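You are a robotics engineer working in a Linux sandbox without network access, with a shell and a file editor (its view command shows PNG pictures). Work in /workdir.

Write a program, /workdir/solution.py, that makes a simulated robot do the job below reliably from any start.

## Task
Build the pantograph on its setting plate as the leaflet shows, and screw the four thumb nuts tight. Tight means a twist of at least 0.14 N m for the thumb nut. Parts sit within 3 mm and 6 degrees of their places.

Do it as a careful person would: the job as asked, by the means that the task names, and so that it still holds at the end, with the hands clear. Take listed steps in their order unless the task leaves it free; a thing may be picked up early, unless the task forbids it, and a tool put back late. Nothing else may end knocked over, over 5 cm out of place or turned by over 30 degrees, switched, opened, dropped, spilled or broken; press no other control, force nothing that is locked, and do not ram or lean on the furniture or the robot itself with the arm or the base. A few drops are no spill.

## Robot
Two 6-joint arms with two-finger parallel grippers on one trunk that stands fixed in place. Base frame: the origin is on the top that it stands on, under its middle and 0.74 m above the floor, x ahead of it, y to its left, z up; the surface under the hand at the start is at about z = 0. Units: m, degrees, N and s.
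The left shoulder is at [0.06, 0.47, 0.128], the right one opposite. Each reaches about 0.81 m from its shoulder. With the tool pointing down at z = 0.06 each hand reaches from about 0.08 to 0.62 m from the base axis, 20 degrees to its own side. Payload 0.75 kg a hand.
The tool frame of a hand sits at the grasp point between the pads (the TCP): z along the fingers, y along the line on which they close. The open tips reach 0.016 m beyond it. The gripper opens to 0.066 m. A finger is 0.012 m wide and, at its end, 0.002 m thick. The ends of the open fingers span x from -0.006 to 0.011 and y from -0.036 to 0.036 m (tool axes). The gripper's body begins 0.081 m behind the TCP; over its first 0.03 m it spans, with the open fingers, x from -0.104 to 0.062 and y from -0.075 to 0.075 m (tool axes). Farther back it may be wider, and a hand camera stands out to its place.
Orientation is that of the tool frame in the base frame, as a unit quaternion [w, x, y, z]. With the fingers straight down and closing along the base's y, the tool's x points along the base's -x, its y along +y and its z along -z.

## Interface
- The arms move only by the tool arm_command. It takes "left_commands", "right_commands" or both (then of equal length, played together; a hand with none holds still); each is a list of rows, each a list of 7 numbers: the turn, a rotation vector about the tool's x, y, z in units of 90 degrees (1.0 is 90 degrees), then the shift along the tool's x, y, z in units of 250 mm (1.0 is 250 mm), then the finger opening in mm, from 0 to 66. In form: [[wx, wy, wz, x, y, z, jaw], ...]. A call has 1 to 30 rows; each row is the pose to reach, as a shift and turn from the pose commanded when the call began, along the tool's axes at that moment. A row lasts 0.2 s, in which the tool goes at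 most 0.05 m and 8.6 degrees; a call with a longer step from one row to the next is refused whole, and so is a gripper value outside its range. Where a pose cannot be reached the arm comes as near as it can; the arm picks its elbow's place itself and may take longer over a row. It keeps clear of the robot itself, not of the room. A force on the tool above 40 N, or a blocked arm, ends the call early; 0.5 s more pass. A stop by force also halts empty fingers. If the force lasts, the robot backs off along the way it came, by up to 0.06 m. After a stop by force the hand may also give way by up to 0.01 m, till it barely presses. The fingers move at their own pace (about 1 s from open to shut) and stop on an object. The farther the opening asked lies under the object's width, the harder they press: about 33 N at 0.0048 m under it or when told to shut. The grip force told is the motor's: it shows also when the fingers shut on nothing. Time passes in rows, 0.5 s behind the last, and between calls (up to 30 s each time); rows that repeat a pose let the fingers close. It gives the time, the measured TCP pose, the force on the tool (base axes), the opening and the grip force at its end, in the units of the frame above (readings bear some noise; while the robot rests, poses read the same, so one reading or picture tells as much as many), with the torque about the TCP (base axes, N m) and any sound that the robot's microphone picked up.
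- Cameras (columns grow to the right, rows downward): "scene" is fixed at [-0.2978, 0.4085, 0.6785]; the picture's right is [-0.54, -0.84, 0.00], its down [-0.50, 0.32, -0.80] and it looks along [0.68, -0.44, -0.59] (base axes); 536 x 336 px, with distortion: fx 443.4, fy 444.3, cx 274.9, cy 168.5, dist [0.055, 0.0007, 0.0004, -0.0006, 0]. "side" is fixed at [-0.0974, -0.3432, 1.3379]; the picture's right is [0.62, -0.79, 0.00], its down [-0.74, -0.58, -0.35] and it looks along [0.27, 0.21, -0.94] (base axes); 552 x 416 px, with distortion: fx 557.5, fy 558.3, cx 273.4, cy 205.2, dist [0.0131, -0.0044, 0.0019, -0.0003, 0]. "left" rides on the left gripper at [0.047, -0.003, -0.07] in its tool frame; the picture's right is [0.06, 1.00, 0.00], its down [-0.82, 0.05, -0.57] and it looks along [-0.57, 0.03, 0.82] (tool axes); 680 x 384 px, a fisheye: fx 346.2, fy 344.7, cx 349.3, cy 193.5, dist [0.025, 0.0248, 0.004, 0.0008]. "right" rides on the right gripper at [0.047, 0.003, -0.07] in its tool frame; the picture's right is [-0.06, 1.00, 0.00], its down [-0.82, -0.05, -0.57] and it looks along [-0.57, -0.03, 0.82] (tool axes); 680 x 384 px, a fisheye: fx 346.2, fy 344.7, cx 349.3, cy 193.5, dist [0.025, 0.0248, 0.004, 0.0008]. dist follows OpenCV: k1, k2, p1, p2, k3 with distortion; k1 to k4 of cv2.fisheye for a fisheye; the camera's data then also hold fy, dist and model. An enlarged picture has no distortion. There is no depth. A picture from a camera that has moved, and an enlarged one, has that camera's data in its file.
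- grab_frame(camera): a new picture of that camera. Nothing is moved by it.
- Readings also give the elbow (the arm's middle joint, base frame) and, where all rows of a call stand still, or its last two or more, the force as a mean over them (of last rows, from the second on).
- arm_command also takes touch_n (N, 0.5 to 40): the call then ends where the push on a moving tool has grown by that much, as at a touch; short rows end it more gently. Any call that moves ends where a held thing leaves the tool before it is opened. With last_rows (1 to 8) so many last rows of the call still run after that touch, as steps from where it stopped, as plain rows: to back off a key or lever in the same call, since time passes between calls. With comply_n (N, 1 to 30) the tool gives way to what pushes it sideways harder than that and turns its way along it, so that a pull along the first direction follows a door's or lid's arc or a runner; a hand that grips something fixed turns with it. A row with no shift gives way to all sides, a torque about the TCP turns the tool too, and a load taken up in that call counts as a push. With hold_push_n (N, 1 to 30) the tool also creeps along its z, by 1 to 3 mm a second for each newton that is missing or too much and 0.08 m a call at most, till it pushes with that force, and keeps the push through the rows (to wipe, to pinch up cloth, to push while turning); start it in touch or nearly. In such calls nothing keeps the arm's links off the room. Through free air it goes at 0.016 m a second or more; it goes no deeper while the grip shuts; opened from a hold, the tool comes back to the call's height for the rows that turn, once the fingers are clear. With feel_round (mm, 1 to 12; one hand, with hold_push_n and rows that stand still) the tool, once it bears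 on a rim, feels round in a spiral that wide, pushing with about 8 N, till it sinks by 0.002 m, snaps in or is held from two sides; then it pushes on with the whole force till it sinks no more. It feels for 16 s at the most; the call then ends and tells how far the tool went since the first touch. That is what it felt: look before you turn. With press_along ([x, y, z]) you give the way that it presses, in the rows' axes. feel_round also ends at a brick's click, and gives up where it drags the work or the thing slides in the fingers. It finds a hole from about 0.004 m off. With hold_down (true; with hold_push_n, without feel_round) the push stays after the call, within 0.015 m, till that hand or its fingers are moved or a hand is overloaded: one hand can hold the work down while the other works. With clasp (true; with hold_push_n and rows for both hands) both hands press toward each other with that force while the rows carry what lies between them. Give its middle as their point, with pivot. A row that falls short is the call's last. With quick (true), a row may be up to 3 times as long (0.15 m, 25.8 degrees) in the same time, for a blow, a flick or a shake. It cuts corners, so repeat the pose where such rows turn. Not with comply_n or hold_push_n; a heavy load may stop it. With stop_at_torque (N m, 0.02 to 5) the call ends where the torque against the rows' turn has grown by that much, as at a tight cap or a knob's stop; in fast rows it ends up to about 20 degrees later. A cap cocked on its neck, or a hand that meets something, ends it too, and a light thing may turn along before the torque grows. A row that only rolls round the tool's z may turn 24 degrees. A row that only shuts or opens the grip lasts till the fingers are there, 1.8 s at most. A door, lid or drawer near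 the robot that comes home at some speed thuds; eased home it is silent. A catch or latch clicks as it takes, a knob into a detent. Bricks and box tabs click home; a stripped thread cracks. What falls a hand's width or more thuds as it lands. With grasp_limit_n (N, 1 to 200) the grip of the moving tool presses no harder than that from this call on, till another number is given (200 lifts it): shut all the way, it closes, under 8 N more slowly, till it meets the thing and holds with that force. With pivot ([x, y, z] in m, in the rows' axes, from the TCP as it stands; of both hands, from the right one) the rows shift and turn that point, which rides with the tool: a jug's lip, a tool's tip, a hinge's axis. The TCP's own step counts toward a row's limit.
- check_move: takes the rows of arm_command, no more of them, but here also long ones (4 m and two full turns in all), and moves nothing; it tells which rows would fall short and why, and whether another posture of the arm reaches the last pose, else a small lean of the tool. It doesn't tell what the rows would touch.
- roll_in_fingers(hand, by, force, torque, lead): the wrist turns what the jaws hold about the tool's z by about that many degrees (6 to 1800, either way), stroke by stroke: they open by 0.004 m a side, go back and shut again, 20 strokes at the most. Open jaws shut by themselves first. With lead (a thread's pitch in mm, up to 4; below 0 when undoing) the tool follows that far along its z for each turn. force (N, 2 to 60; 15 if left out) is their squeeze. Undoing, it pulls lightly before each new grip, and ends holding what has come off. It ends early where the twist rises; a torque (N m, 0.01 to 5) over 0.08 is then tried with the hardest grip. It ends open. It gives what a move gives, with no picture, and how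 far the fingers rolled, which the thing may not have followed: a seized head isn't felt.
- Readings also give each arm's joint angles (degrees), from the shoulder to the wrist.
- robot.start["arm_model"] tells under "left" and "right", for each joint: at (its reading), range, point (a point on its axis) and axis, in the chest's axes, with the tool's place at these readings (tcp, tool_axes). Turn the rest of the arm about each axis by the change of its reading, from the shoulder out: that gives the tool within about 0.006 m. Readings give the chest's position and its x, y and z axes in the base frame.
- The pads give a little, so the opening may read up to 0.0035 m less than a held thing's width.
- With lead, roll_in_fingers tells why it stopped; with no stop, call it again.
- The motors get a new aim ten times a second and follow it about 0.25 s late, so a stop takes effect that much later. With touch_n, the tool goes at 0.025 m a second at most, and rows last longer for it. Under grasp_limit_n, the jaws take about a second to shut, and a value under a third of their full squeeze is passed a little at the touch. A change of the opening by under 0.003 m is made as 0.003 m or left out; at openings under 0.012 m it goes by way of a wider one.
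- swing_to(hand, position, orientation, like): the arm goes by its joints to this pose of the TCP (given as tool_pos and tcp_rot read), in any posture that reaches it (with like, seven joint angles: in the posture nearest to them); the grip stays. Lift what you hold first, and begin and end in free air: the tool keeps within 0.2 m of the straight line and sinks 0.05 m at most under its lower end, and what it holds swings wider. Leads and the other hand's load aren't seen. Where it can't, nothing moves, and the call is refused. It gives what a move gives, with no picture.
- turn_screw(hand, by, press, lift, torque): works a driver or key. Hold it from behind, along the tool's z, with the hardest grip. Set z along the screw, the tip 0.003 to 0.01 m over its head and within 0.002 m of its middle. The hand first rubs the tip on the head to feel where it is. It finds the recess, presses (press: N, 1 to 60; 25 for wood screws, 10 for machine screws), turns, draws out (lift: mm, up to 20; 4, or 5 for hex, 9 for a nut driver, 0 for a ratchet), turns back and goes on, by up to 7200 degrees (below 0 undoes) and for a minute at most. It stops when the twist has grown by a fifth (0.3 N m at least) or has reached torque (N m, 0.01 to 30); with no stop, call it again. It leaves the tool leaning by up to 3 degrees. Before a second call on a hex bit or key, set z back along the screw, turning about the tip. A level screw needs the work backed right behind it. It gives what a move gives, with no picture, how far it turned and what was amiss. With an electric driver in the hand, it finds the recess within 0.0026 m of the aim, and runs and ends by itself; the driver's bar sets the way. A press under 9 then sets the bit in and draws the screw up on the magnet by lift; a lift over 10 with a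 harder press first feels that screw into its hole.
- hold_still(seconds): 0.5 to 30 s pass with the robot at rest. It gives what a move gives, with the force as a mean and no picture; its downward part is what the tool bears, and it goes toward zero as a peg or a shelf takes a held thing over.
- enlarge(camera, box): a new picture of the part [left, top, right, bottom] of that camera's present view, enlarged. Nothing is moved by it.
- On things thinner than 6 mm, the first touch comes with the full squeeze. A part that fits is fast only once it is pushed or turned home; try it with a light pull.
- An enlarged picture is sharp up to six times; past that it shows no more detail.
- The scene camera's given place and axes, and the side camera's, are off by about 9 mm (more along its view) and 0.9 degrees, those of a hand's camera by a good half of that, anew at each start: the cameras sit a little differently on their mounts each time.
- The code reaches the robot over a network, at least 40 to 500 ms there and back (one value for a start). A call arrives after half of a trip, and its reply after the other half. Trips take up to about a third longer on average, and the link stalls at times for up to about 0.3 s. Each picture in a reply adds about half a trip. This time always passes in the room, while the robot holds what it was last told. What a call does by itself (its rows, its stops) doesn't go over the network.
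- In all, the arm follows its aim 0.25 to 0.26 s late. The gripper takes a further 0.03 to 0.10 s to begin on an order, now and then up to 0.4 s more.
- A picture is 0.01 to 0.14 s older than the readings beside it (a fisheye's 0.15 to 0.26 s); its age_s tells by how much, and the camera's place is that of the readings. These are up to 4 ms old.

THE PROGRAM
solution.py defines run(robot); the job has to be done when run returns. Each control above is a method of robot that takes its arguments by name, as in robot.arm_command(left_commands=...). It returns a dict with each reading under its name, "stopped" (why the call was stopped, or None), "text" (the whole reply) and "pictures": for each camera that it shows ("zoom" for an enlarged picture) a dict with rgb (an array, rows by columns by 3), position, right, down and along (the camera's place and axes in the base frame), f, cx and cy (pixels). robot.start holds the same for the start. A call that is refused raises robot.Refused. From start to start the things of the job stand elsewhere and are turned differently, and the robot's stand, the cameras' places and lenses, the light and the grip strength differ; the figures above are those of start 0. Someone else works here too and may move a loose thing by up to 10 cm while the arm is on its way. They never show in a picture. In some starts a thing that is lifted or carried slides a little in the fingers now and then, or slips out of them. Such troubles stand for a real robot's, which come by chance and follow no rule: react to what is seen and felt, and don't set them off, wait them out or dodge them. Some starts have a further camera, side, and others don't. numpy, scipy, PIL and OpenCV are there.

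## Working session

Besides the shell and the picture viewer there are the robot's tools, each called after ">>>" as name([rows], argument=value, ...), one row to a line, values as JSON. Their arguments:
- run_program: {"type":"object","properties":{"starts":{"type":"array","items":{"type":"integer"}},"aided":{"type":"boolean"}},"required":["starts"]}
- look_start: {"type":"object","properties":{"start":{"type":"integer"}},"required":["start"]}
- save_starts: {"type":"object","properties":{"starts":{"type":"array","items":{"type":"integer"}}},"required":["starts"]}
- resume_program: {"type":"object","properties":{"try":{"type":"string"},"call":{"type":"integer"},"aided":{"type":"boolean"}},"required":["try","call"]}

Start 0 reads:
time_s: 0.0
left_tool_pos: [0.3289, 0.1262, 0.2204]
left_tcp_rot: [-0.004, 0.002, 1.0, 0.005]
left_contact_force: [0.1, -0.5, -0.6]
left_torque: [0.05, 0.04, 0.0]
left_grip_width: 0.066
left_grip_force: 0.0
left_joint angles: [51.9, 16.1, 0.0, 70.1, 0.0, 94.7, 51.6]
left_elbow: [0.146, 0.36, 0.4001]
right_tool_pos: [0.3562, -0.2158, 0.2207]
right_tcp_rot: [-0.005, -0.003, 1.0, -0.005]
right_contact_force: [-0.5, -0.7, -0.9]
right_torque: [0.01, -0.02, 0.02]
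right_grip_width: 0.066
right_grip_force: 0.1
right_joint angles: [40.6, 6.5, 0.0, 83.3, 0.0, 91.1, 40.3]
right_elbow: [0.131, -0.409, 0.4189]
chest position: [0.0, -0.0002, 0.1279]
chest axes: [[1.0, 0.0004, 0.0], [-0.0004, 1.0, 0.0], [0.0, 0.0, 1.0]]
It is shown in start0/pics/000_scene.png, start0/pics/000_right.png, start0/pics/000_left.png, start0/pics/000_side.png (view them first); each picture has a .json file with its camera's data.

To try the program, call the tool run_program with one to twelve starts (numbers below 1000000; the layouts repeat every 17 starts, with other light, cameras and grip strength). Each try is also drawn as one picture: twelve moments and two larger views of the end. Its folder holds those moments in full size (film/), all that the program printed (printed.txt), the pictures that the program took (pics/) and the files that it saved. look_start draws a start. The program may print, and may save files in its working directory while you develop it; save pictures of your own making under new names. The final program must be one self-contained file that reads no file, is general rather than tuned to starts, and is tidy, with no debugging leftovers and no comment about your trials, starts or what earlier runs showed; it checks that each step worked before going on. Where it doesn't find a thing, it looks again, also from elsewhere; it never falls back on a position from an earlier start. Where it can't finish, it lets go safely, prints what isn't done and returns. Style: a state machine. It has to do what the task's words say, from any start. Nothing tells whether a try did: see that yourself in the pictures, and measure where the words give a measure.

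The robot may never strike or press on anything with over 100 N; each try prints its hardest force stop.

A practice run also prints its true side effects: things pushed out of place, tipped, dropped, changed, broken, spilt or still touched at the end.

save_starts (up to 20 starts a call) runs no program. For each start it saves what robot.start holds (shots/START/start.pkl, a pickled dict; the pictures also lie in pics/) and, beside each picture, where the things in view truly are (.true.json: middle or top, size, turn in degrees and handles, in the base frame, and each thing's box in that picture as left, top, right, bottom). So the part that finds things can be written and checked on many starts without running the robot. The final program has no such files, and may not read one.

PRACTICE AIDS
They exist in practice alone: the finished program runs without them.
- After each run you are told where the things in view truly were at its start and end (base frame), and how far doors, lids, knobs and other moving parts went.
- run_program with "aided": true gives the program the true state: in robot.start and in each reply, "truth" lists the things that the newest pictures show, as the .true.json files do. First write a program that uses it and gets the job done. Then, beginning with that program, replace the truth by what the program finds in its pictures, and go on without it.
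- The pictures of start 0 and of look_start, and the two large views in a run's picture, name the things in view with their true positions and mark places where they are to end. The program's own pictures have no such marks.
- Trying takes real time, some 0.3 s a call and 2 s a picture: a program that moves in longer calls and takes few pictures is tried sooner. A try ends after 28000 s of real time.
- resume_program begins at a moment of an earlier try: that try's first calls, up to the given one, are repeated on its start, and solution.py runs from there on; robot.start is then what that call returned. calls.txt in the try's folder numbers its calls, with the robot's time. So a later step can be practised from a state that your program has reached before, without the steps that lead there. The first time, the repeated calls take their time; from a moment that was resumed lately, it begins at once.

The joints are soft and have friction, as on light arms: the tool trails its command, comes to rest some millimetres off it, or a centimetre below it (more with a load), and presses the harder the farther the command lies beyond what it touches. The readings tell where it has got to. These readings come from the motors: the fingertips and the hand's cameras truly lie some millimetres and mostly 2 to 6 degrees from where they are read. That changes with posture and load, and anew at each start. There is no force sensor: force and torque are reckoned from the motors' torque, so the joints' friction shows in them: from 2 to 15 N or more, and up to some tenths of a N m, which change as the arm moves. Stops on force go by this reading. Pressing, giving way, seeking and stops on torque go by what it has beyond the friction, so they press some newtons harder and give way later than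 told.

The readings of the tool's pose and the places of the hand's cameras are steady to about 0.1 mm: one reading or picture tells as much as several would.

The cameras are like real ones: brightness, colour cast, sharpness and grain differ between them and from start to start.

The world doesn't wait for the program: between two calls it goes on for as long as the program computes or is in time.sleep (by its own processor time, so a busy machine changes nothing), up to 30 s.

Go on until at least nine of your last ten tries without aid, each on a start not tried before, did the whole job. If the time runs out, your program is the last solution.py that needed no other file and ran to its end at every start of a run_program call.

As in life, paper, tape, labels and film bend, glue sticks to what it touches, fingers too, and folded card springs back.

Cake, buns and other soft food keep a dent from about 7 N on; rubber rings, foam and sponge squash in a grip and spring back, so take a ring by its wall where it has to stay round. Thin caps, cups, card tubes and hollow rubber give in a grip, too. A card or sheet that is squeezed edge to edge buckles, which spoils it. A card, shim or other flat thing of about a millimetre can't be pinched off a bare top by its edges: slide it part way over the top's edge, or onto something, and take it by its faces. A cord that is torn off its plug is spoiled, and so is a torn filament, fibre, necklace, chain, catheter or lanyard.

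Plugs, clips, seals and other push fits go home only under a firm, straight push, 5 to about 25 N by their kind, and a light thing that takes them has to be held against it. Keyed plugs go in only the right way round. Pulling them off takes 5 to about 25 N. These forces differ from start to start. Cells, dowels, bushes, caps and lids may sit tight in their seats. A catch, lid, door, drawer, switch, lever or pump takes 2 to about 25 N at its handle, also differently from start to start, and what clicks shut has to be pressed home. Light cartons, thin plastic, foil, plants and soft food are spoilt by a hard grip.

```bash
cd /workdir; ls -laR . | head -60; cat start0/pics/*.json
```

```text
.:
total 16
drwxr-xr-x  4 agent agent 4096 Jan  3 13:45 .
drwxr-xr-x 22 root  root  4096 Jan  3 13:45 ..
drwxr-xr-x  2 agent agent 4096 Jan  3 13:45 pics
drwxr-xr-x  3 agent agent 4096 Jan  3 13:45 start0

./pics:
total 8
drwxr-xr-x 2 agent agent 4096 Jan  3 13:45 .
drwxr-xr-x 4 agent agent 4096 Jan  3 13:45 ..

./start0:
total 12
drwxr-xr-x 3 agent agent 4096 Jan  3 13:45 .
drwxr-xr-x 4 agent agent 4096 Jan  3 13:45 ..
drwxr-xr-x 2 agent agent 4096 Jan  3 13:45 pics

./start0/pics:
total 1360
drwxr-xr-x 2 agent agent   4096 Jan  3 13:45 .
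drwxr-xr-x 3 agent agent   4096 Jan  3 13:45 ..
-rw-r--r-- 1 agent agent    269 Jan  1  1970 000_left.json
-rw-r--r-- 1 agent agent 368893 Jan  1  1970 000_left.png
-rw-r--r-- 1 agent agent    273 Jan  1  1970 000_right.json
-rw-r--r-- 1 agent agent 339857 Jan  1  1970 000_right.png
-rw-r--r-- 1 agent agent    276 Jan  1  1970 000_scene.json
-rw-r--r-- 1 agent agent 276975 Jan  1  1970 000_scene.png
-rw-r--r-- 1 agent agent    278 Jan  1  1970 000_side.json
-rw-r--r-- 1 agent agent 374286 Jan  1  1970 000_side.png
{"position": [0.2825, 0.1235, 0.2896], "right": [-0.0547, 0.9985, 0.0105], "down": [0.8211, 0.039, 0.5694], "along": [0.5681, 0.0398, -0.822], "f": 346.2, "cx": 349.3, "cy": 193.5, "fy": 344.7, "dist": [0.025, 0.0248, 0.004, 0.0008], "model": "fisheye", "age_s": 0.203}{"position": [0.3088, -0.2131, 0.291], "right": [0.0553, 0.9984, -0.0121], "down": [0.8224, -0.0387, 0.5676], "along": [0.5662, -0.0414, -0.8232], "f": 346.2, "cx": 349.3, "cy": 193.5, "fy": 344.7, "dist": [0.025, 0.0248, 0.004, 0.0008], "model": "fisheye", "age_s": 0.213}{"position": [-0.2978, 0.4085, 0.6785], "right": [-0.5436, -0.8393, 0.0], "down": [-0.4987, 0.323, -0.8044], "along": [0.6751, -0.4373, -0.5941], "f": 443.4, "cx": 274.9, "cy": 168.5, "fy": 444.3, "dist": [0.055, 0.0007, 0.0004, -0.0006, 0], "model": "radial", "age_s": 0.029}{"position": [-0.0974, -0.3432, 1.3379], "right": [0.6181, -0.7861, 0.0], "down": [-0.7373, -0.5798, -0.3467], "along": [0.2725, 0.2143, -0.938], "f": 557.5, "cx": 273.4, "cy": 205.2, "fy": 558.3, "dist": [0.0131, -0.0044, 0.0019, -0.0003, 0], "model": "radial", "age_s": 0.043}
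```

View /workdir/start0/pics/000_scene.png

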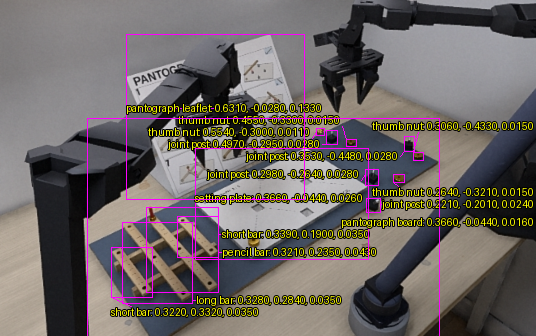

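View /workdir/start0/pics/000_right.png

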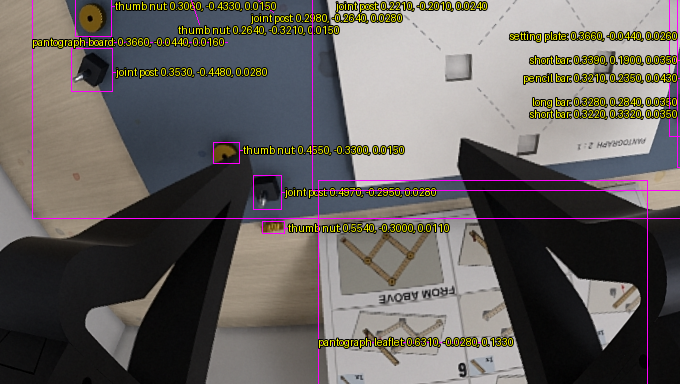

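View /workdir/start0/pics/000_left.png

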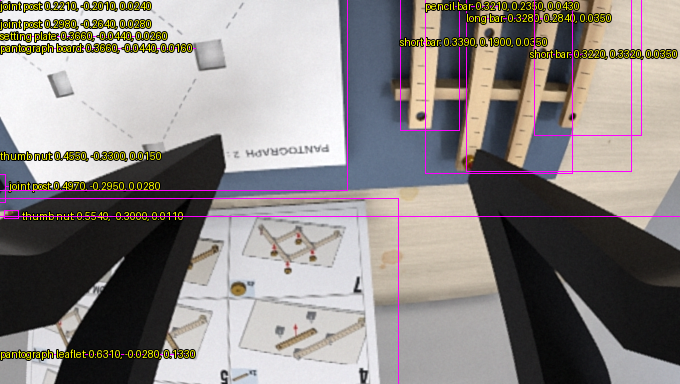

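View /workdir/start0/pics/000_side.png

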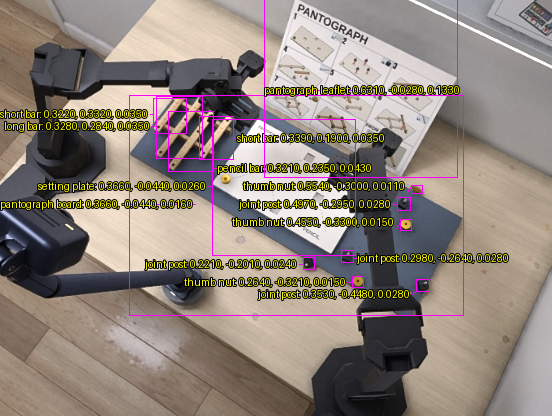

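>>> save_starts(starts=[0,1,2,3,4,5,6,7,8,9,10,11,12,13,14,15,16])

```text
shots/0: start.pkl, pics/000_scene.true.json, pics/000_right.true.json, pics/000_left.true.json, pics/000_side.true.json
shots/1: start.pkl, pics/000_scene.true.json, pics/000_right.true.json, pics/000_left.true.json, pics/000_side.true.json
shots/2: start.pkl, pics/000_scene.true.json, pics/000_right.true.json, pics/000_left.true.json, pics/000_side.true.json
shots/3: start.pkl, pics/000_scene.true.json, pics/000_right.true.json, pics/000_left.true.json, pics/000_side.true.json
shots/4: start.pkl, pics/000_scene.true.json, pics/000_right.true.json, pics/000_left.true.json, pics/000_side.true.json
shots/5: start.pkl, pics/000_scene.true.json, pics/000_right.true.json, pics/000_left.true.json, pics/000_side.true.json
shots/6: start.pkl, pics/000_scene.true.json, pics/000_right.true.json, pics/000_left.true.json, pics/000_side.true.json
shots/7: start.pkl, pics/000_scene.true.json, pics/000_right.true.json, pics/000_left.true.json, pics/000_side.true.json
shots/8: start.pkl, pics/000_scene.true.json, pics/000_right.true.json, pics/000_left.true.json, pics/000_side.true.json
shots/9: start.pkl, pics/000_scene.true.json, pics/000_right.true.json, pics/000_left.true.json, pics/000_side.true.json
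shots/10: start.pkl, pics/000_scene.true.json, pics/000_right.true.json, pics/000_left.true.json, pics/000_side.true.json
shots/11: start.pkl, pics/000_scene.true.json, pics/000_right.true.json, pics/000_left.true.json, pics/000_side.true.json
shots/12: start.pkl, pics/000_scene.true.json, pics/000_right.true.json, pics/000_left.true.json, pics/000_side.true.json
shots/13: start.pkl, pics/000_scene.true.json, pics/000_right.true.json, pics/000_left.true.json, pics/000_side.true.json
shots/14: start.pkl, pics/000_scene.true.json, pics/000_right.true.json, pics/000_left.true.json, pics/000_side.true.json
shots/15: start.pkl, pics/000_scene.true.json, pics/000_right.true.json, pics/000_left.true.json, pics/000_side.true.json
shots/16: start.pkl, pics/000_scene.true.json, pics/000_right.true.json, pics/000_left.true.json, pics/000_side.true.json
```

```bash
cd /workdir; ls -R shots | head -40; nproc; free -g; python3 -c "import cv2,scipy,numpy,sys;print(cv2.__version__,scipy.__version__,numpy.__version__,sys.version)"; pip list 2>/dev/null
```

```text
shots:
0
1
10
11
12
13
14
15
16
2
3
4
5
6
7
8
9

shots/0:
pics
start.pkl

shots/0/pics:
000_left.json
000_left.png
000_left.true.json
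000_right.json
000_right.png
000_right.true.json
000_scene.json
000_scene.png
000_scene.true.json
000_side.json
000_side.png
000_side.true.json

shots/1:
pics
start.pkl
2
               total        used        free      shared  buff/cache   available
Mem:               3           0           3           0           0           3
Swap:              0           0           0
4.12.0 1.16.1 2.3.5 3.13.15 (main, Aug  5 2026, 12:25:43) [GCC 15.3.0]
```

```bash
cd /workdir; cat shots/0/pics/000_scene.true.json; echo; python3 -c "
import pickle
d=pickle.load(open('shots/0/start.pkl','rb'))
for k,v in d.items():
    if k=='pictures':
        for c,p in v.items(): print(c,{a:(b if a!='rgb' else b.shape) for a,b in p.items()})
    else: print(k,repr(v))
"
```

```text
{"time_s": 0.0, "things": [{"name": "long bar", "centre": [0.328, 0.284, 0.035], "size": [0.246, 0.018, 0.007], "yaw": 7.0, "tilt": 0, "foot_top_z": [0.031, 0.038], "box": [122, 222, 192, 303]}, {"name": "short bar", "centre": [0.339, 0.19, 0.035], "size": [0.134, 0.018, 0.007], "yaw": 7.0, "tilt": 0, "foot_top_z": [0.031, 0.038], "box": [177, 216, 218, 257]}, {"name": "pencil bar", "centre": [0.321, 0.235, 0.043], "size": [0.246, 0.018, 0.056], "yaw": 7.0, "tilt": 0, "foot_top_z": [0.015, 0.071], "box": [146, 207, 218, 292]}, {"name": "short bar", "centre": [0.322, 0.332, 0.035], "size": [0.134, 0.018, 0.007], "yaw": 7.0, "tilt": 0, "foot_top_z": [0.031, 0.038], "box": [111, 247, 152, 297]}, {"name": "joint post", "centre": [0.221, -0.201, 0.024], "size": [0.022, 0.022, 0.038], "yaw": -130.0, "tilt": 31, "foot_top_z": [-0.001, 0.048], "box": [366, 198, 380, 212]}, {"name": "joint post", "centre": [0.497, -0.295, 0.028], "size": [0.022, 0.022, 0.038], "yaw": 8.0, "tilt": 0, "foot_top_z": [0.009, 0.048], "box": [326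, 130, 337, 144]}, {"name": "joint post", "centre": [0.353, -0.448, 0.028], "size": [0.022, 0.022, 0.038], "yaw": 46.0, "tilt": 0, "foot_top_z": [0.009, 0.048], "box": [404, 136, 414, 151]}, {"name": "joint post", "centre": [0.298, -0.264, 0.028], "size": [0.022, 0.022, 0.038], "yaw": -164.0, "tilt": 0, "foot_top_z": [0.009, 0.048], "box": [365, 169, 378, 185]}, {"name": "thumb nut", "centre": [0.306, -0.433, 0.015], "size": [0.024, 0.024, 0.011], "yaw": -64.0, "tilt": 0, "foot_top_z": [0.009, 0.02], "box": [413, 152, 423, 160]}, {"name": "thumb nut", "centre": [0.264, -0.321, 0.015], "size": [0.024, 0.024, 0.011], "yaw": -24.0, "tilt": 0, "foot_top_z": [0.009, 0.02], "box": [393, 174, 404, 182]}, {"name": "thumb nut", "centre": [0.455, -0.33, 0.015], "size": [0.024, 0.024, 0.011], "yaw": 84.0, "tilt": 0, "foot_top_z": [0.009, 0.02], "box": [346, 139, 356, 146]}, {"name": "thumb nut", "centre": [0.554, -0.3, 0.011], "size": [0.024, 0.024, 0.011], "yaw": 155.0, "tilt": 52, "foot_top_z": [-0.005, 0.026], "box": [316, 128, 324, 135]}, {"name": "setting plate", "centre": [0.366, -0.044, 0.026], "size": [0.35, 0.22, 0.033], "yaw": -83.0, "tilt": 0, "foot_top_z": [0.009, 0.042], "box": [195, 148, 368, 259]}, {"name": "pantograph board", "centre": [0.366, -0.044, 0.016], "size": [0.82, 0.3, 0.031], "yaw": -83.0, "tilt": 0, "foot_top_z": [0.0, 0.031], "box": [87, 118, 439, 340]}, {"name": "pantograph leaflet", "centre": [0.631, -0.028, 0.133], "size": [0.42, 0.193, 0.265], "yaw": -83.0, "tilt": 0, "foot_top_z": [0.0, 0.265], "box": [126, 34, 304, 199]}]}
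stopped None
text 'time_s: 0.0\nleft_tool_pos: [0.3289, 0.1262, 0.2204]\nleft_tcp_rot: [-0.004, 0.002, 1.0, 0.005]\nleft_contact_force: [0.1, -0.5, -0.6]\nleft_torque: [0.05, 0.04, 0.0]\nleft_grip_width: 0.066\nleft_grip_force: 0.0\nleft_joint angles: [51.9, 16.1, 0.0, 70.1, 0.0, 94.7, 51.6]\nleft_elbow: [0.146, 0.36, 0.4001]\nright_tool_pos: [0.3562, -0.2158, 0.2207]\nright_tcp_rot: [-0.005, -0.003, 1.0, -0.005]\nright_contact_force: [-0.5, -0.7, -0.9]\nright_torque: [0.01, -0.02, 0.02]\nright_grip_width: 0.066\nright_grip_force: 0.1\nright_joint angles: [40.6, 6.5, 0.0, 83.3, 0.0, 91.1, 40.3]\nright_elbow: [0.131, -0.409, 0.4189]\nchest position: [0.0, -0.0002, 0.1279]\nchest axes: [[1.0, 0.0004, 0.0], [-0.0004, 1.0, 0.0], [0.0, 0.0, 1.0]]'
time_s 0.0
left_tool_pos [0.3289, 0.1262, 0.2204]
left_tcp_rot [-0.004, 0.002, 1.0, 0.005]
left_contact_force [0.1, -0.5, -0.6]
left_torque [0.05, 0.04, 0.0]
left_grip_width 0.066
left_grip_force 0.0
left_joint angles [51.9, 16.1, 0.0, 70.1, 0.0, 94.7, 51.6]
left_elbow [0.146, 0.36, 0.4001]
right_tool_pos [0.3562, -0.2158, 0.2207]
right_tcp_rot [-0.005, -0.003, 1.0, -0.005]
right_contact_force [-0.5, -0.7, -0.9]
right_torque [0.01, -0.02, 0.02]
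right_grip_width 0.066
right_grip_force 0.1
right_joint angles [40.6, 6.5, 0.0, 83.3, 0.0, 91.1, 40.3]
right_elbow [0.131, -0.409, 0.4189]
chest position [0.0, -0.0002, 0.1279]
chest axes [[1.0, 0.0004, 0.0], [-0.0004, 1.0, 0.0], [0.0, 0.0, 1.0]]
scene {'position': array([-0.2978,  0.4085,  0.6785]), 'right': array([-0.5436, -0.8393,  0.    ]), 'down': array([-0.4987,  0.323 , -0.8044]), 'along': array([ 0.6751, -0.4373, -0.5941]), 'f': 443.4, 'cx': 274.9, 'cy': 168.5, 'fy': 444.3, 'dist': array([ 0.055 ,  0.0007,  0.0004, -0.0006,  0.    ]), 'model': 'radial', 'age_s': 0.029, 'rgb': (336, 536, 3)}
right {'position': array([ 0.3088, -0.2131,  0.291 ]), 'right': array([ 0.0553,  0.9984, -0.0121]), 'down': array([ 0.8224, -0.0387,  0.5676]), 'along': array([ 0.5662, -0.0414, -0.8232]), 'f': 346.2, 'cx': 349.3, 'cy': 193.5, 'fy': 344.7, 'dist': array([0.025 , 0.0248, 0.004 , 0.0008]), 'model': 'fisheye', 'age_s': 0.213, 'rgb': (384, 680, 3)}
left {'position': array([0.2825, 0.1235, 0.2896]), 'right': array([-0.0547,  0.9985,  0.0105]), 'down': array([0.8211, 0.039 , 0.5694]), 'along': array([ 0.5681,  0.0398, -0.822 ]), 'f': 346.2, 'cx': 349.3, 'cy': 193.5, 'fy': 344.7, 'dist': array([0.025 , 0.0248, 0.004 , 0.0008]), 'model': 'fisheye', 'age_s': 0.203, 'rgb': (384, 680, 3)}
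side {'position': array([-0.0974, -0.3432,  1.3379]), 'right': array([ 0.6181, -0.7861,  0.    ]), 'down': array([-0.7373, -0.5798, -0.3467]), 'along': array([ 0.2725,  0.2143, -0.938 ]), 'f': 557.5, 'cx': 273.4, 'cy': 205.2, 'fy': 558.3, 'dist': array([ 0.0131, -0.0044,  0.0019, -0.0003,  0.    ]), 'model': 'radial', 'age_s': 0.043, 'rgb': (416, 552, 3)}
arm_model {'left': {'at': [51.95, 16.06, 0.0, 70.08, 0.04, 94.7, 51.65], 'range': [[-175.0, 175.0], [-104.0, 70.0], [0.0, 0.0], [2.0, 178.0], [-175.0, 175.0], [-105.0, 126.0], [-175.0, 175.0]], 'point': [[0.06, 0.47, -0.048], [0.06, 0.47, 0.0], [0.06, 0.47, 0.0], [0.1464, 0.3596, 0.2719], [0.2694, 0.2025, 0.2853], [0.3309, 0.1239, 0.2921], [0.3299, 0.1251, 0.1873]], 'axis': [[0.0, 0.0, -1.0], [0.7874, 0.6164, 0.0], [0.0, 0.0, 0.0], [0.7874, 0.6164, 0.0], [-0.615, 0.7856, -0.0674], [0.7875, 0.6164, -0.0008], [0.0096, -0.011, 0.9999]], 'slides': [False, False, False, False, False, False, False], 'tcp': [0.3291, 0.1261, 0.0923], 'tool_axes': [[-1.0, 0.0044, 0.0088], [0.0045, 0.9999, 0.011], [-0.0088, 0.011, -0.9999]]}, 'right': {'at': [40.61, 6.54, 0.0, 83.25, -0.02, 91.11, 40.28], 'range': [[-175.0, 175.0], [-104.0, 70.0], [0.0, 0.0], [2.0, 178.0], [-175.0, 175.0], [-105.0, 126.0], [-175.0, 175.0]], 'point': [[0.06, -0.47, -0.048], [0.06, -0.47, 0.0], [0.06, -0.47, 0.0], [0.1309, -0.4092, 0.2913], [0.2827, -0.2791, 0.292], [0.3586, -0.214, 0.2924], [0.3574, -0.2151, 0.1876]], 'axis': [[0.0, 0.0, 1.0], [-0.6509, 0.7592, 0.0], [0.0, 0.0, 0.0], [-0.6509, 0.7592, 0.0], [0.7592, 0.6509, 0.0035], [-0.6509, 0.7592, -0.0004], [-0.0117, -0.0106, -0.9999]], 'slides': [False, False, False, False, False, False, False], 'tcp': [0.3564, -0.2161, 0.0926], 'tool_axes': [[-0.9999, -0.0049, 0.0109], [-0.0051, 0.9999, -0.0105], [-0.0109, -0.0106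, -0.9999]]}}
```

```bash
cd /workdir; mkdir -p tmp; python3 -c "
import cv2,numpy as np,os
ims=[cv2.imread(f'shots/{i}/pics/000_scene.png') for i in range(17)]
print([i.shape for i in ims])
ims=[cv2.resize(i,(536,336)) for i in ims]
ims+= [np.zeros_like(ims[0])]
cv2.imwrite('tmp/a.png',np.vstack([np.hstack(ims[r*3:r*3+3]) for r in range(3)]))
cv2.imwrite('tmp/b.png',np.vstack([np.hstack(ims[r*3:r*3+3]) for r in range(3,6)]))
"
```

```text
[(336, 536, 3), (336, 536, 3), (336, 536, 3), (336, 536, 3), (336, 536, 3), (336, 536, 3), (336, 536, 3), (336, 536, 3), (336, 536, 3), (336, 536, 3), (336, 536, 3), (336, 536, 3), (336, 536, 3), (336, 536, 3), (336, 536, 3), (336, 536, 3), (336, 536, 3)]
```

View /workdir/tmp/a.png

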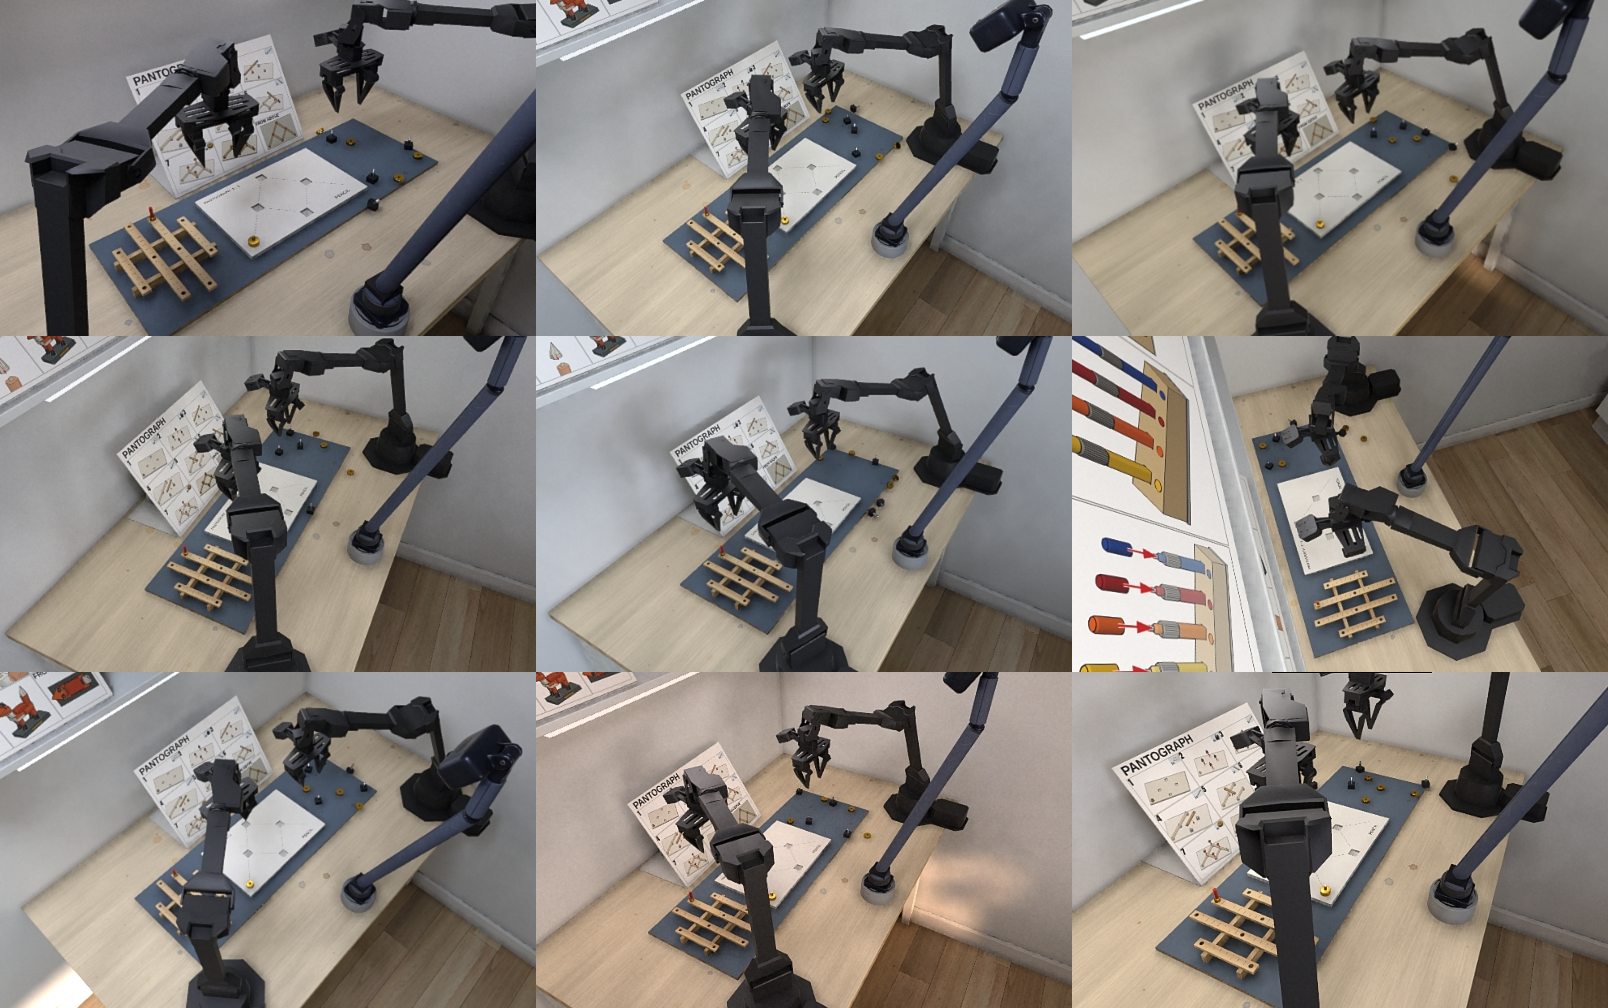

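```bash
cd /workdir; python3 -c "
import json,pickle,os
for i in range(17):
    T={}
    L=[]
    for c in ['scene','side','left','right']:
        f=f'shots/{i}/pics/000_{c}.true.json'
        if os.path.exists(f):
            for t in json.load(open(f))['things']:
                k=(t['name'],tuple(t['centre']))
                if k not in T: T[k]=t
    d=pickle.load(open(f'shots/{i}/start.pkl','rb'))
    print('---',i,list(d['pictures']),d['left_tool_pos'],d['right_tool_pos'],d['arm_model']['left']['point'][1],d['chest position'], d['pictures']['scene']['position'])
    s=''
    for k,t in sorted(T.items()):
        s+=f\"{t['name'][:11]} {t['centre']} {t['yaw']:.0f}\"+(f\" T{t['tilt']}\" if t['tilt'] else '')+'; '
    print(s)
"
```

```text
--- 0 ['scene', 'right', 'left', 'side'] [0.3289, 0.1262, 0.2204] [0.3562, -0.2158, 0.2207] [0.06, 0.47, 0.0] [0.0, -0.0002, 0.1279] [-0.2978  0.4085  0.6785]
joint post [0.221, -0.201, 0.024] -130 T31; joint post [0.298, -0.264, 0.028] -164; joint post [0.353, -0.448, 0.028] 46; joint post [0.497, -0.295, 0.028] 8; long bar [0.328, 0.284, 0.035] 7; pantograph  [0.366, -0.044, 0.016] -83; pantograph  [0.631, -0.028, 0.133] -83; pencil bar [0.321, 0.235, 0.043] 7; setting pla [0.366, -0.044, 0.026] -83; short bar [0.322, 0.332, 0.035] 7; short bar [0.339, 0.19, 0.035] 7; thumb nut [0.264, -0.321, 0.015] -24; thumb nut [0.306, -0.433, 0.015] -64; thumb nut [0.455, -0.33, 0.015] 84; thumb nut [0.554, -0.3, 0.011] 155 T52; 
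--- 1 ['scene', 'right', 'left', 'side'] [0.3308, 0.1215, 0.2683] [0.3228, -0.1416, 0.2661] [0.06, 0.47, 0.0] [0.0002, -0.0001, 0.128] [-0.2659  0.7483  1.0454]
joint post [0.261, -0.251, 0.028] -21; joint post [0.331, -0.354, 0.028] 119; joint post [0.38, -0.384, 0.028] -125; joint post [0.401, -0.478, 0.011] 156 T90; long bar [0.371, 0.296, 0.035] -4; pantograph  [0.35, -0.034, 0.016] -94; pantograph  [0.625, -0.135, 0.133] -94; pencil bar [0.356, 0.249, 0.043] -4; setting pla [0.35, -0.034, 0.026] -94; short bar [0.365, 0.201, 0.035] -4; short bar [0.374, 0.344, 0.035] -4; thumb nut [0.17, -0.375, 0.01] 27 T43; thumb nut [0.19, -0.284, 0.015] 45; thumb nut [0.448, -0.344, 0.015] -59; thumb nut [0.469, -0.392, 0.015] 122; 
--- 2 ['scene', 'right', 'left', 'side'] [0.3723, 0.1868, 0.2209] [0.3412, -0.0895, 0.22] [0.06, 0.47, 0.0] [0.0, 0.0, 0.1279] [-0.3387  0.7148  0.9732]
joint post [0.162, -0.367, 0.024] 135 T33; joint post [0.278, -0.371, 0.028] 96; joint post [0.359, -0.35, 0.028] 23; joint post [0.408, -0.246, 0.028] 132; long bar [0.349, 0.346, 0.035] -2; pantograph  [0.338, 0.016, 0.016] -92; pantograph  [0.618, 0.018, 0.133] -92; pencil bar [0.335, 0.298, 0.043] -2; setting pla [0.338, 0.016, 0.026] -92; short bar [0.346, 0.251, 0.035] -2; short bar [0.351, 0.394, 0.035] -2; thumb nut [0.088, -0.244, 0.006] -154; thumb nut [0.282, -0.324, 0.015] -160; thumb nut [0.341, -0.264, 0.015] -47; thumb nut [0.464, -0.313, 0.015] -111; 
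--- 3 ['scene', 'right', 'left', 'side'] [0.322, 0.1429, 0.2209] [0.3306, -0.1233, 0.2542] [0.06, 0.47, 0.0] [0.0001, -0.0, 0.1282] [-0.1447  0.8404  1.0113]
joint post [0.199, -0.061, 0.028] 101; joint post [0.368, -0.337, 0.028] 115; joint post [0.419, -0.27, 0.028] 174; joint post [0.435, -0.392, 0.028] 90; long bar [0.324, 0.316, 0.035] 3; pantograph  [0.338, -0.013, 0.016] -87; pantograph  [0.604, 0.007, 0.133] -87; pencil bar [0.314, 0.268, 0.043] 3; setting pla [0.338, -0.013, 0.026] -87; short bar [0.322, 0.364, 0.035] 3; short bar [0.328, 0.221, 0.035] 3; thumb nut [0.158, -0.3, 0.006] 147; thumb nut [0.295, -0.384, 0.015] -36; thumb nut [0.354, -0.45, 0.006] 159 T180; thumb nut [0.509, -0.264, 0.008] -67 T24; 
--- 4 ['scene', 'right', 'left', 'side'] [0.3651, 0.3474, 0.2461] [0.3447, -0.0722, 0.2197] [0.06, 0.47, 0.0] [0.0, 0.0, 0.1281] [-0.2463  0.9213  0.9666]
joint post [0.167, -0.167, 0.011] 178 T90; joint post [0.168, -0.111, 0.011] 73 T90; joint post [0.293, -0.374, 0.028] -71; joint post [0.483, -0.381, 0.028] 151; long bar [0.345, 0.355, 0.035] 0; pantograph  [0.347, 0.025, 0.016] -90; pantograph  [0.618, 0.02, 0.133] -90; pencil bar [0.333, 0.307, 0.043] 0; setting pla [0.347, 0.025, 0.026] -90; short bar [0.345, 0.26, 0.035] 0; short bar [0.345, 0.403, 0.035] 0; thumb nut [0.19, -0.329, 0.01] 129 T39; thumb nut [0.19, -0.28, 0.009] -120 T41; thumb nut [0.398, -0.384, 0.015] -176; thumb nut [0.483, -0.288, 0.015] -22; 
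--- 5 ['scene', 'right', 'left', 'side'] [0.3177, 0.2723, 0.2879] [0.2863, -0.0344, 0.2457] [0.06, 0.47, 0.0] [-0.0, 0.0, 0.1279] [0.4661 0.7053 1.2029]
joint post [0.248, -0.178, 0.028] -77; joint post [0.323, -0.401, 0.011] 108 T90; joint post [0.398, -0.335, 0.028] -31; joint post [0.449, -0.222, 0.028] 44; long bar [0.322, 0.366, 0.035] 1; pantograph  [0.327, 0.036, 0.016] -89; pantograph  [0.605, 0.04, 0.133] -89; pencil bar [0.311, 0.318, 0.043] 1; setting pla [0.327, 0.036, 0.026] -89; short bar [0.322, 0.414, 0.035] 1; short bar [0.324, 0.271, 0.035] 1; thumb nut [0.089, -0.244, 0.006] 56; thumb nut [0.137, -0.314, 0.006] -23; thumb nut [0.403, -0.218, 0.015] -63; thumb nut [0.452, -0.318, 0.015] -94; 
--- 6 ['scene', 'right', 'left', 'side'] [0.2953, 0.1944, 0.2947] [0.2796, -0.0689, 0.2578] [0.06, 0.47, 0.0] [0.0001, -0.0001, 0.128] [-0.25    0.5661  1.213 ]
joint post [0.244, -0.329, 0.028] -41; joint post [0.319, -0.179, 0.028] -125; joint post [0.331, -0.367, 0.024] 149 T31; joint post [0.44, -0.26, 0.028] -73; long bar [0.326, 0.386, 0.035] 2; pantograph  [0.34, 0.057, 0.016] -88; pantograph  [0.608, 0.048, 0.133] -86; pencil bar [0.316, 0.338, 0.043] 2; setting pla [0.34, 0.057, 0.026] -88; short bar [0.324, 0.434, 0.035] 2; short bar [0.33, 0.292, 0.035] 2; thumb nut [0.206, -0.259, 0.015] -33; thumb nut [0.292, -0.258, 0.015] -107; thumb nut [0.384, -0.19, 0.015] 151; thumb nut [0.503, -0.311, 0.015] 177; 
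--- 7 ['scene', 'right', 'left', 'side'] [0.3975, 0.2573, 0.2206] [0.2752, -0.0856, 0.2748] [0.06, 0.47, 0.0] [-0.0, -0.0001, 0.1281] [-0.3019  0.9186  0.9752]
joint post [0.196, -0.191, 0.028] -174; joint post [0.327, -0.332, 0.028] 170; joint post [0.349, -0.188, 0.028] -154; joint post [0.478, -0.335, 0.028] 16; long bar [0.33, 0.373, 0.035] 1; pantograph  [0.336, 0.043, 0.016] -89; pantograph  [0.611, 0.07, 0.133] -87; pencil bar [0.319, 0.325, 0.043] 1; setting pla [0.336, 0.043, 0.026] -89; short bar [0.329, 0.421, 0.035] 1; short bar [0.332, 0.278, 0.035] 1; thumb nut [0.138, -0.23, 0.006] -76; thumb nut [0.25, -0.333, 0.015] 105; thumb nut [0.369, -0.34, 0.015] -126; thumb nut [0.408, -0.158, 0.015] -178; 
--- 8 ['scene', 'right', 'left', 'side'] [0.338, 0.0978, 0.2198] [0.3086, -0.1712, 0.2895] [0.06, 0.47, 0.0] [-0.0001, -0.0001, 0.1282] [-0.0567  0.6213  0.6568]
joint post [0.214, -0.444, 0.028] -146; joint post [0.416, -0.324, 0.028] 26; joint post [0.438, -0.43, 0.028] 65; joint post [0.533, -0.276, 0.011] 17 T90; long bar [0.328, 0.295, 0.035] 2; pantograph  [0.342, -0.034, 0.016] -88; pantograph  [0.621, 0.007, 0.133] -89; pencil bar [0.318, 0.247, 0.043] 2; setting pla [0.342, -0.034, 0.026] -88; short bar [0.326, 0.343, 0.035] 2; short bar [0.332, 0.2, 0.035] 2; thumb nut [0.225, -0.377, 0.015] 28; thumb nut [0.329, -0.357, 0.015] -150; thumb nut [0.339, -0.272, 0.015] -96; thumb nut [0.389, -0.393, 0.015] 167; 
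--- 9 ['scene', 'right', 'left', 'side'] [0.3208, 0.1462, 0.2205] [0.3414, -0.0875, 0.2206] [0.06, 0.47, 0.0] [-0.0, -0.0001, 0.1281] [-0.3779  1.096   1.2041]
joint post [0.18, -0.235, 0.011] 169 T90; joint post [0.349, -0.323, 0.028] 61; joint post [0.372, -0.407, 0.028] 103; joint post [0.4, -0.309, 0.028] 112; long bar [0.314, 0.319, 0.035] 4; pantograph  [0.339, -0.01, 0.016] -86; pantograph  [0.616, -0.027, 0.133] -87; pencil bar [0.306, 0.271, 0.043] 4; setting pla [0.339, -0.01, 0.026] -86; short bar [0.311, 0.367, 0.035] 4; short bar [0.322, 0.225, 0.035] 4; thumb nut [0.157, -0.328, 0.006] 139; thumb nut [0.233, -0.345, 0.015] 71; thumb nut [0.288, -0.433, 0.008] -69 T25; thumb nut [0.398, -0.266, 0.015] -13; 
--- 10 ['scene', 'right', 'left', 'side'] [0.3217, 0.144, 0.241] [0.326, -0.1364, 0.2708] [0.06, 0.47, 0.0] [-0.0001, -0.0001, 0.128] [-0.0279  0.4055  0.9156]
joint post [0.249, -0.425, 0.011] 10 T90; joint post [0.252, -0.188, 0.028] -133; joint post [0.428, -0.402, 0.028] 95; joint post [0.453, -0.356, 0.028] -25; long bar [0.373, 0.336, 0.035] -5; pantograph  [0.343, 0.007, 0.016] -95; pantograph  [0.61, -0.005, 0.133] -94; pencil bar [0.434, 0.275, 0.041] -5 T6; setting pla [0.343, 0.007, 0.026] -95; short bar [0.365, 0.241, 0.035] -5; short bar [0.378, 0.384, 0.035] -5; thumb nut [0.133, -0.3, 0.006] 21; thumb nut [0.171, -0.142, 0.01] -63 T41; thumb nut [0.183, -0.2, 0.015] 153; thumb nut [0.217, -0.289, 0.015] 75; 
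--- 11 ['scene', 'right', 'left', 'side'] [0.3356, 0.1068, 0.2204] [0.2879, -0.2043, 0.289] [0.06, 0.47, 0.0] [-0.0001, -0.0, 0.1278] [-0.2919  1.1114  1.2221]
joint post [0.255, -0.451, 0.028] -75; joint post [0.278, -0.258, 0.028] -133; joint post [0.422, -0.489, 0.011] -179 T90; joint post [0.505, -0.404, 0.024] -120 T28; long bar [0.335, 0.287, 0.035] 0; pantograph  [0.338, -0.043, 0.016] -90; pantograph  [0.61, -0.022, 0.133] -87; pencil bar [0.324, 0.239, 0.043] 0; setting pla [0.338, -0.043, 0.026] -90; short bar [0.335, 0.335, 0.035] 0; short bar [0.336, 0.192, 0.035] 0; thumb nut [0.195, -0.416, 0.015] -139; thumb nut [0.206, -0.262, 0.015] -57; thumb nut [0.293, -0.407, 0.015] 151; thumb nut [0.477, -0.458, 0.01] -123 T49; 
--- 12 ['scene', 'right', 'left', 'side'] [0.2958, 0.193, 0.2966] [0.3316, -0.1183, 0.2202] [0.06, 0.47, 0.0] [0.0001, -0.0001, 0.128] [-0.5995  0.6943  0.9138]
joint post [0.2, -0.171, 0.028] -149; joint post [0.231, -0.224, 0.028] -96; joint post [0.357, -0.381, 0.028] -79; joint post [0.441, -0.251, 0.028] -154; long bar [0.296, 0.32, 0.035] 6; pantograph  [0.332, -0.009, 0.016] -84; pantograph  [0.595, 0.017, 0.133] -83; pencil bar [0.29, 0.271, 0.043] 6; setting pla [0.332, -0.009, 0.026] -84; short bar [0.291, 0.367, 0.035] 6; short bar [0.307, 0.225, 0.035] 6; thumb nut [0.057, -0.319, 0.006] -87; thumb nut [0.147, -0.305, 0.006] 125; thumb nut [0.401, -0.311, 0.015] -39; thumb nut [0.494, -0.248, 0.015] -122; 
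--- 13 ['scene', 'right', 'left', 'side'] [0.3215, 0.1456, 0.274] [0.3396, -0.0951, 0.2201] [0.06, 0.47, 0.0] [-0.0001, 0.0001, 0.128] [-0.36    0.6917  1.022 ]
joint post [0.176, -0.193, 0.024] 39 T28; joint post [0.384, -0.237, 0.028] -73; joint post [0.458, -0.419, 0.028] 70; joint post [0.514, -0.367, 0.011] -67 T90; long bar [0.365, 0.305, 0.035] -3; pantograph  [0.348, -0.024, 0.016] -93; pantograph  [0.622, -0.075, 0.133] -91; pencil bar [0.313, 0.26, 0.043] -7; setting pla [0.348, -0.024, 0.026] -93; short bar [0.361, 0.21, 0.035] -3; short bar [0.368, 0.353, 0.035] -3; thumb nut [0.186, -0.283, 0.015] 115; thumb nut [0.257, -0.274, 0.015] -169; thumb nut [0.314, -0.258, 0.015] -57; thumb nut [0.366, -0.447, 0.011] -7 T90; 
--- 14 ['scene', 'right', 'left', 'side'] [0.2877, 0.2061, 0.2797] [0.3302, -0.1219, 0.2204] [0.06, 0.47, 0.0] [0.0001, 0.0002, 0.1279] [-0.3911  0.9501  1.3677]
joint post [0.205, 0.107, 0.028] 26; joint post [0.342, -0.196, 0.028] -140; joint post [0.425, -0.287, 0.028] -144; joint post [0.443, -0.36, 0.028] 109; long bar [0.355, 0.348, 0.035] -2; pantograph  [0.343, 0.018, 0.016] -92; pantograph  [0.613, -0.038, 0.133] -90; pencil bar [0.298, 0.313, 0.043] 0; setting pla [0.343, 0.018, 0.026] -92; short bar [0.352, 0.253, 0.035] -2; short bar [0.357, 0.396, 0.035] -2; thumb nut [0.263, -0.27, 0.015] -103; thumb nut [0.275, -0.341, 0.015] -82; thumb nut [0.295, -0.214, 0.015] 61; thumb nut [0.367, -0.356, 0.015] 86; 
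--- 15 ['scene', 'right', 'left', 'side'] [0.3385, 0.0954, 0.2195] [0.3782, -0.2919, 0.2609] [0.06, 0.47, 0.0] [-0.0001, -0.0, 0.1281] [-0.3172  0.4964  0.6869]
joint post [0.325, -0.338, 0.028] -157; joint post [0.329, -0.446, 0.028] -160; joint post [0.456, -0.461, 0.028] -37; joint post [0.503, -0.386, 0.011] 13 T90; long bar [0.247, 0.251, 0.035] 7; pantograph  [0.285, -0.076, 0.016] -83; pantograph  [0.552, -0.016, 0.133] -83; pencil bar [0.24, 0.202, 0.043] 7; setting pla [0.285, -0.076, 0.026] -83; short bar [0.241, 0.299, 0.035] 7; short bar [0.258, 0.157, 0.035] 7; thumb nut [0.157, -0.352, 0.008] -167 T23; thumb nut [0.2, -0.376, 0.015] 94; thumb nut [0.307, -0.4, 0.015] 111; thumb nut [0.441, -0.328, 0.015] 106; 
--- 16 ['scene', 'right', 'left', 'side'] [0.3706, 0.191, 0.221] [0.3251, -0.1358, 0.2553] [0.06, 0.47, 0.0] [0.0, -0.0, 0.1281] [-0.3827  0.4639  0.8645]
joint post [0.238, -0.23, 0.028] -58; joint post [0.475, -0.229, 0.028] -130; joint post [0.493, -0.28, 0.028] -85; joint post [0.53, -0.376, 0.028] 163; long bar [0.304, 0.334, 0.035] 6; pantograph  [0.341, 0.006, 0.016] -84; pantograph  [0.608, 0.029, 0.133] -82; pencil bar [0.297, 0.285, 0.043] 6; setting pla [0.341, 0.006, 0.026] -84; short bar [0.298, 0.382, 0.035] 6; short bar [0.314, 0.239, 0.035] 6; thumb nut [0.061, -0.332, 0.006] 12; thumb nut [0.242, -0.314, 0.015] -7; thumb nut [0.396, -0.29, 0.015] 89; thumb nut [0.44, -0.367, 0.015] 145; 
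```

```bash
cd /workdir; cat > solution.py <<'EOF'
import numpy as np, cv2
def run(robot):
    print([k for k in dir(robot) if not k.startswith('_')])
    r=robot.enlarge(camera='side', box=[270,0,460,180])
    print(r['text'])
    print({k:(v if k!='rgb' else v.shape) for k,v in r['pictures']['zoom'].items()})
    r=robot.enlarge(camera='side', box=[280,10,372,100])
    r=robot.enlarge(camera='side', box=[350,30,460,120])
    r=robot.enlarge(camera='side', box=[270,70,372,150])
    r=robot.enlarge(camera='side', box=[350,90,460,180])
    r=robot.enlarge(camera='right', box=[30,0,180,100])
    print({k:(v if k!='rgb' else v.shape) for k,v in r['pictures']['zoom'].items()})
    r=robot.enlarge(camera='right', box=[180,120,330,240])
    r=robot.enlarge(camera='right', box=[320,200,480,320])
    r=robot.enlarge(camera='left', box=[380,0,620,180])
    r=robot.enlarge(camera='scene', box=[100,200,230,310])
    r=robot.enlarge(camera='scene', box=[190,140,380,270])
EOF
```

```text
(no output)
```

>>> run_program(starts=[0], aided=true)

```text
start 0: the program ran to its end; ended at 1 s after 11 calls; force stops 0; side effects: none; picture: runs/002_start0/film.png
truly, at the start (base frame, m): long bar middle [0.328, 0.284, 0.035], turned 7.0 degrees; short bar middle [0.339, 0.19, 0.035], turned 7.0 degrees; pencil bar middle [0.321, 0.235, 0.043], turned 7.0 degrees; short bar middle [0.322, 0.332, 0.035], turned 7.0 degrees; joint post middle [0.221, -0.201, 0.024], turned -130.0 degrees; joint post middle [0.497, -0.295, 0.028], turned 8.0 degrees; joint post middle [0.353, -0.448, 0.028], turned 46.0 degrees; joint post middle [0.298, -0.264, 0.028], turned -164.0 degrees; thumb nut middle [0.306, -0.433, 0.015], turned -64.0 degrees; thumb nut middle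 [0.264, -0.321, 0.015], turned -24.0 degrees; thumb nut middle [0.455, -0.33, 0.015], turned 84.0 degrees; thumb nut middle [0.554, -0.3, 0.011], turned 155.0 degrees; setting plate middle [0.366, -0.044, 0.026], turned -83.0 degrees; pantograph board middle [0.366, -0.044, 0.016], turned -83.0 degrees; pantograph leaflet middle [0.631, -0.028, 0.133], turned -83.0 degrees
truly, at the end (base frame, m): long bar middle [0.328, 0.284, 0.035], turned 7.0 degrees; short bar middle [0.339, 0.19, 0.035], turned 7.0 degrees; pencil bar middle [0.321, 0.235, 0.043], turned 7.0 degrees; short bar middle [0.322, 0.332, 0.035], turned 7.0 degrees; joint post middle [0.221, -0.201, 0.024], turned -130.0 degrees; joint post middle [0.497, -0.295, 0.028], turned 8.0 degrees; joint post middle [0.353, -0.448, 0.028], turned 46.0 degrees; joint post middle [0.298, -0.264, 0.028], turned -164.0 degrees; thumb nut middle [0.306, -0.433, 0.015], turned -64.0 degrees; thumb nut middle [0.264, -0.321, 0.015], turned -24.0 degrees; thumb nut middle [0.455, -0.33, 0.015], turned 84.0 degrees; thumb nut middle [0.554, -0.3, 0.011], turned 155.0 degrees; setting plate middle [0.366, -0.044, 0.026], turned -83.0 degrees; pantograph board middle [0.366, -0.044, 0.016], turned -83.0 degrees; pantograph leaflet middle [0.631, -0.028, 0.133], turned -83.0 degrees
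['Refused', 'start']
2.32 times; it has an f, cx and cy of its own
{'position': array([-0.0974, -0.3432,  1.3379]), 'right': array([ 0.6181, -0.7861,  0.    ]), 'down': array([-0.7373, -0.5798, -0.3467]), 'along': array([ 0.2725,  0.2143, -0.938 ]), 'f': 1293.2, 'cx': 63.6, 'cy': 475.4, 'age_s': 0.023, 'rgb': (417, 552, 3)}
{'position': array([ 0.3088, -0.2133,  0.291 ]), 'right': array([ 0.0557,  0.9983, -0.0126]), 'down': array([ 0.8221, -0.0387,  0.568 ]), 'along': array([ 0.5666, -0.042 , -0.8229]), 'f': 799.4, 'cx': 1112.0, 'cy': 798.1, 'age_s': 0.197, 'rgb': (680, 680, 3)}
```

```bash
cd /workdir; ls -R runs/002_start0; cat runs/002_start0/calls.txt; cat runs/002_start0/printed.txt; python3 -c "
import cv2,numpy as np,glob
fs=sorted(glob.glob('runs/002_start0/pics/*zoom*.png'))
print(fs)
def fit(f,w=700,h=600):
    i=cv2.imread(f); s=min(w/i.shape[1],h/i.shape[0]); i=cv2.resize(i,None,fx=s,fy=s,interpolation=cv2.INTER_CUBIC); o=np.zeros((h,w,3),np.uint8); o[:i.shape[0],:i.shape[1]]=i[:h,:w]; return o
cv2.imwrite('tmp/a.png',np.vstack([np.hstack([fit(fs[1]),fit(fs[2])]),np.hstack([fit(fs[3]),fit(fs[4])])]))
cv2.imwrite('tmp/b.png',np.vstack([np.hstack([fit(f,560,500) for f in fs[5:8]]),np.hstack([fit(f,560,500) for f in fs[8:11]])]))
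"
```

```text
runs/002_start0:
calls.txt
film
film.png
pics
printed.txt
solution.py

runs/002_start0/film:
00_0s.png
01_0s.png
02_0s.png
03_0s.png
04_0s.png
05_0s.png
06_1s.png
07_1s.png
08_1s.png
09_1s.png
10_1s.png
11_1s.png

runs/002_start0/pics:
000_left.json
000_left.png
000_right.json
000_right.png
000_scene.json
000_scene.png
000_side.json
000_side.png
001_zoom.json
001_zoom.png
002_zoom.json
002_zoom.png
003_zoom.json
003_zoom.png
004_zoom.json
004_zoom.png
005_zoom.json
005_zoom.png
006_zoom.json
006_zoom.png
007_zoom.json
007_zoom.png
008_zoom.json
008_zoom.png
009_zoom.json
009_zoom.png
010_zoom.json
010_zoom.png
011_zoom.json
011_zoom.png
1 0.1 s enlarge
2 0.2 s enlarge
3 0.3 s enlarge
4 0.4 s enlarge
5 0.5 s enlarge
6 0.6 s enlarge
7 0.7 s enlarge
8 0.8 s enlarge
9 0.9 s enlarge
10 1.0 s enlarge
11 1.1 s enlarge
['Refused', 'start']
2.32 times; it has an f, cx and cy of its own
{'position': array([-0.0974, -0.3432,  1.3379]), 'right': array([ 0.6181, -0.7861,  0.    ]), 'down': array([-0.7373, -0.5798, -0.3467]), 'along': array([ 0.2725,  0.2143, -0.938 ]), 'f': 1293.2, 'cx': 63.6, 'cy': 475.4, 'age_s': 0.023, 'rgb': (417, 552, 3)}
{'position': array([ 0.3088, -0.2133,  0.291 ]), 'right': array([ 0.0557,  0.9983, -0.0126]), 'down': array([ 0.8221, -0.0387,  0.568 ]), 'along': array([ 0.5666, -0.042 , -0.8229]), 'f': 799.4, 'cx': 1112.0, 'cy': 798.1, 'age_s': 0.197, 'rgb': (680, 680, 3)}
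['runs/002_start0/pics/001_zoom.png', 'runs/002_start0/pics/002_zoom.png', 'runs/002_start0/pics/003_zoom.png', 'runs/002_start0/pics/004_zoom.png', 'runs/002_start0/pics/005_zoom.png', 'runs/002_start0/pics/006_zoom.png', 'runs/002_start0/pics/007_zoom.png', 'runs/002_start0/pics/008_zoom.png', 'runs/002_start0/pics/009_zoom.png', 'runs/002_start0/pics/010_zoom.png', 'runs/002_start0/pics/011_zoom.png']
```

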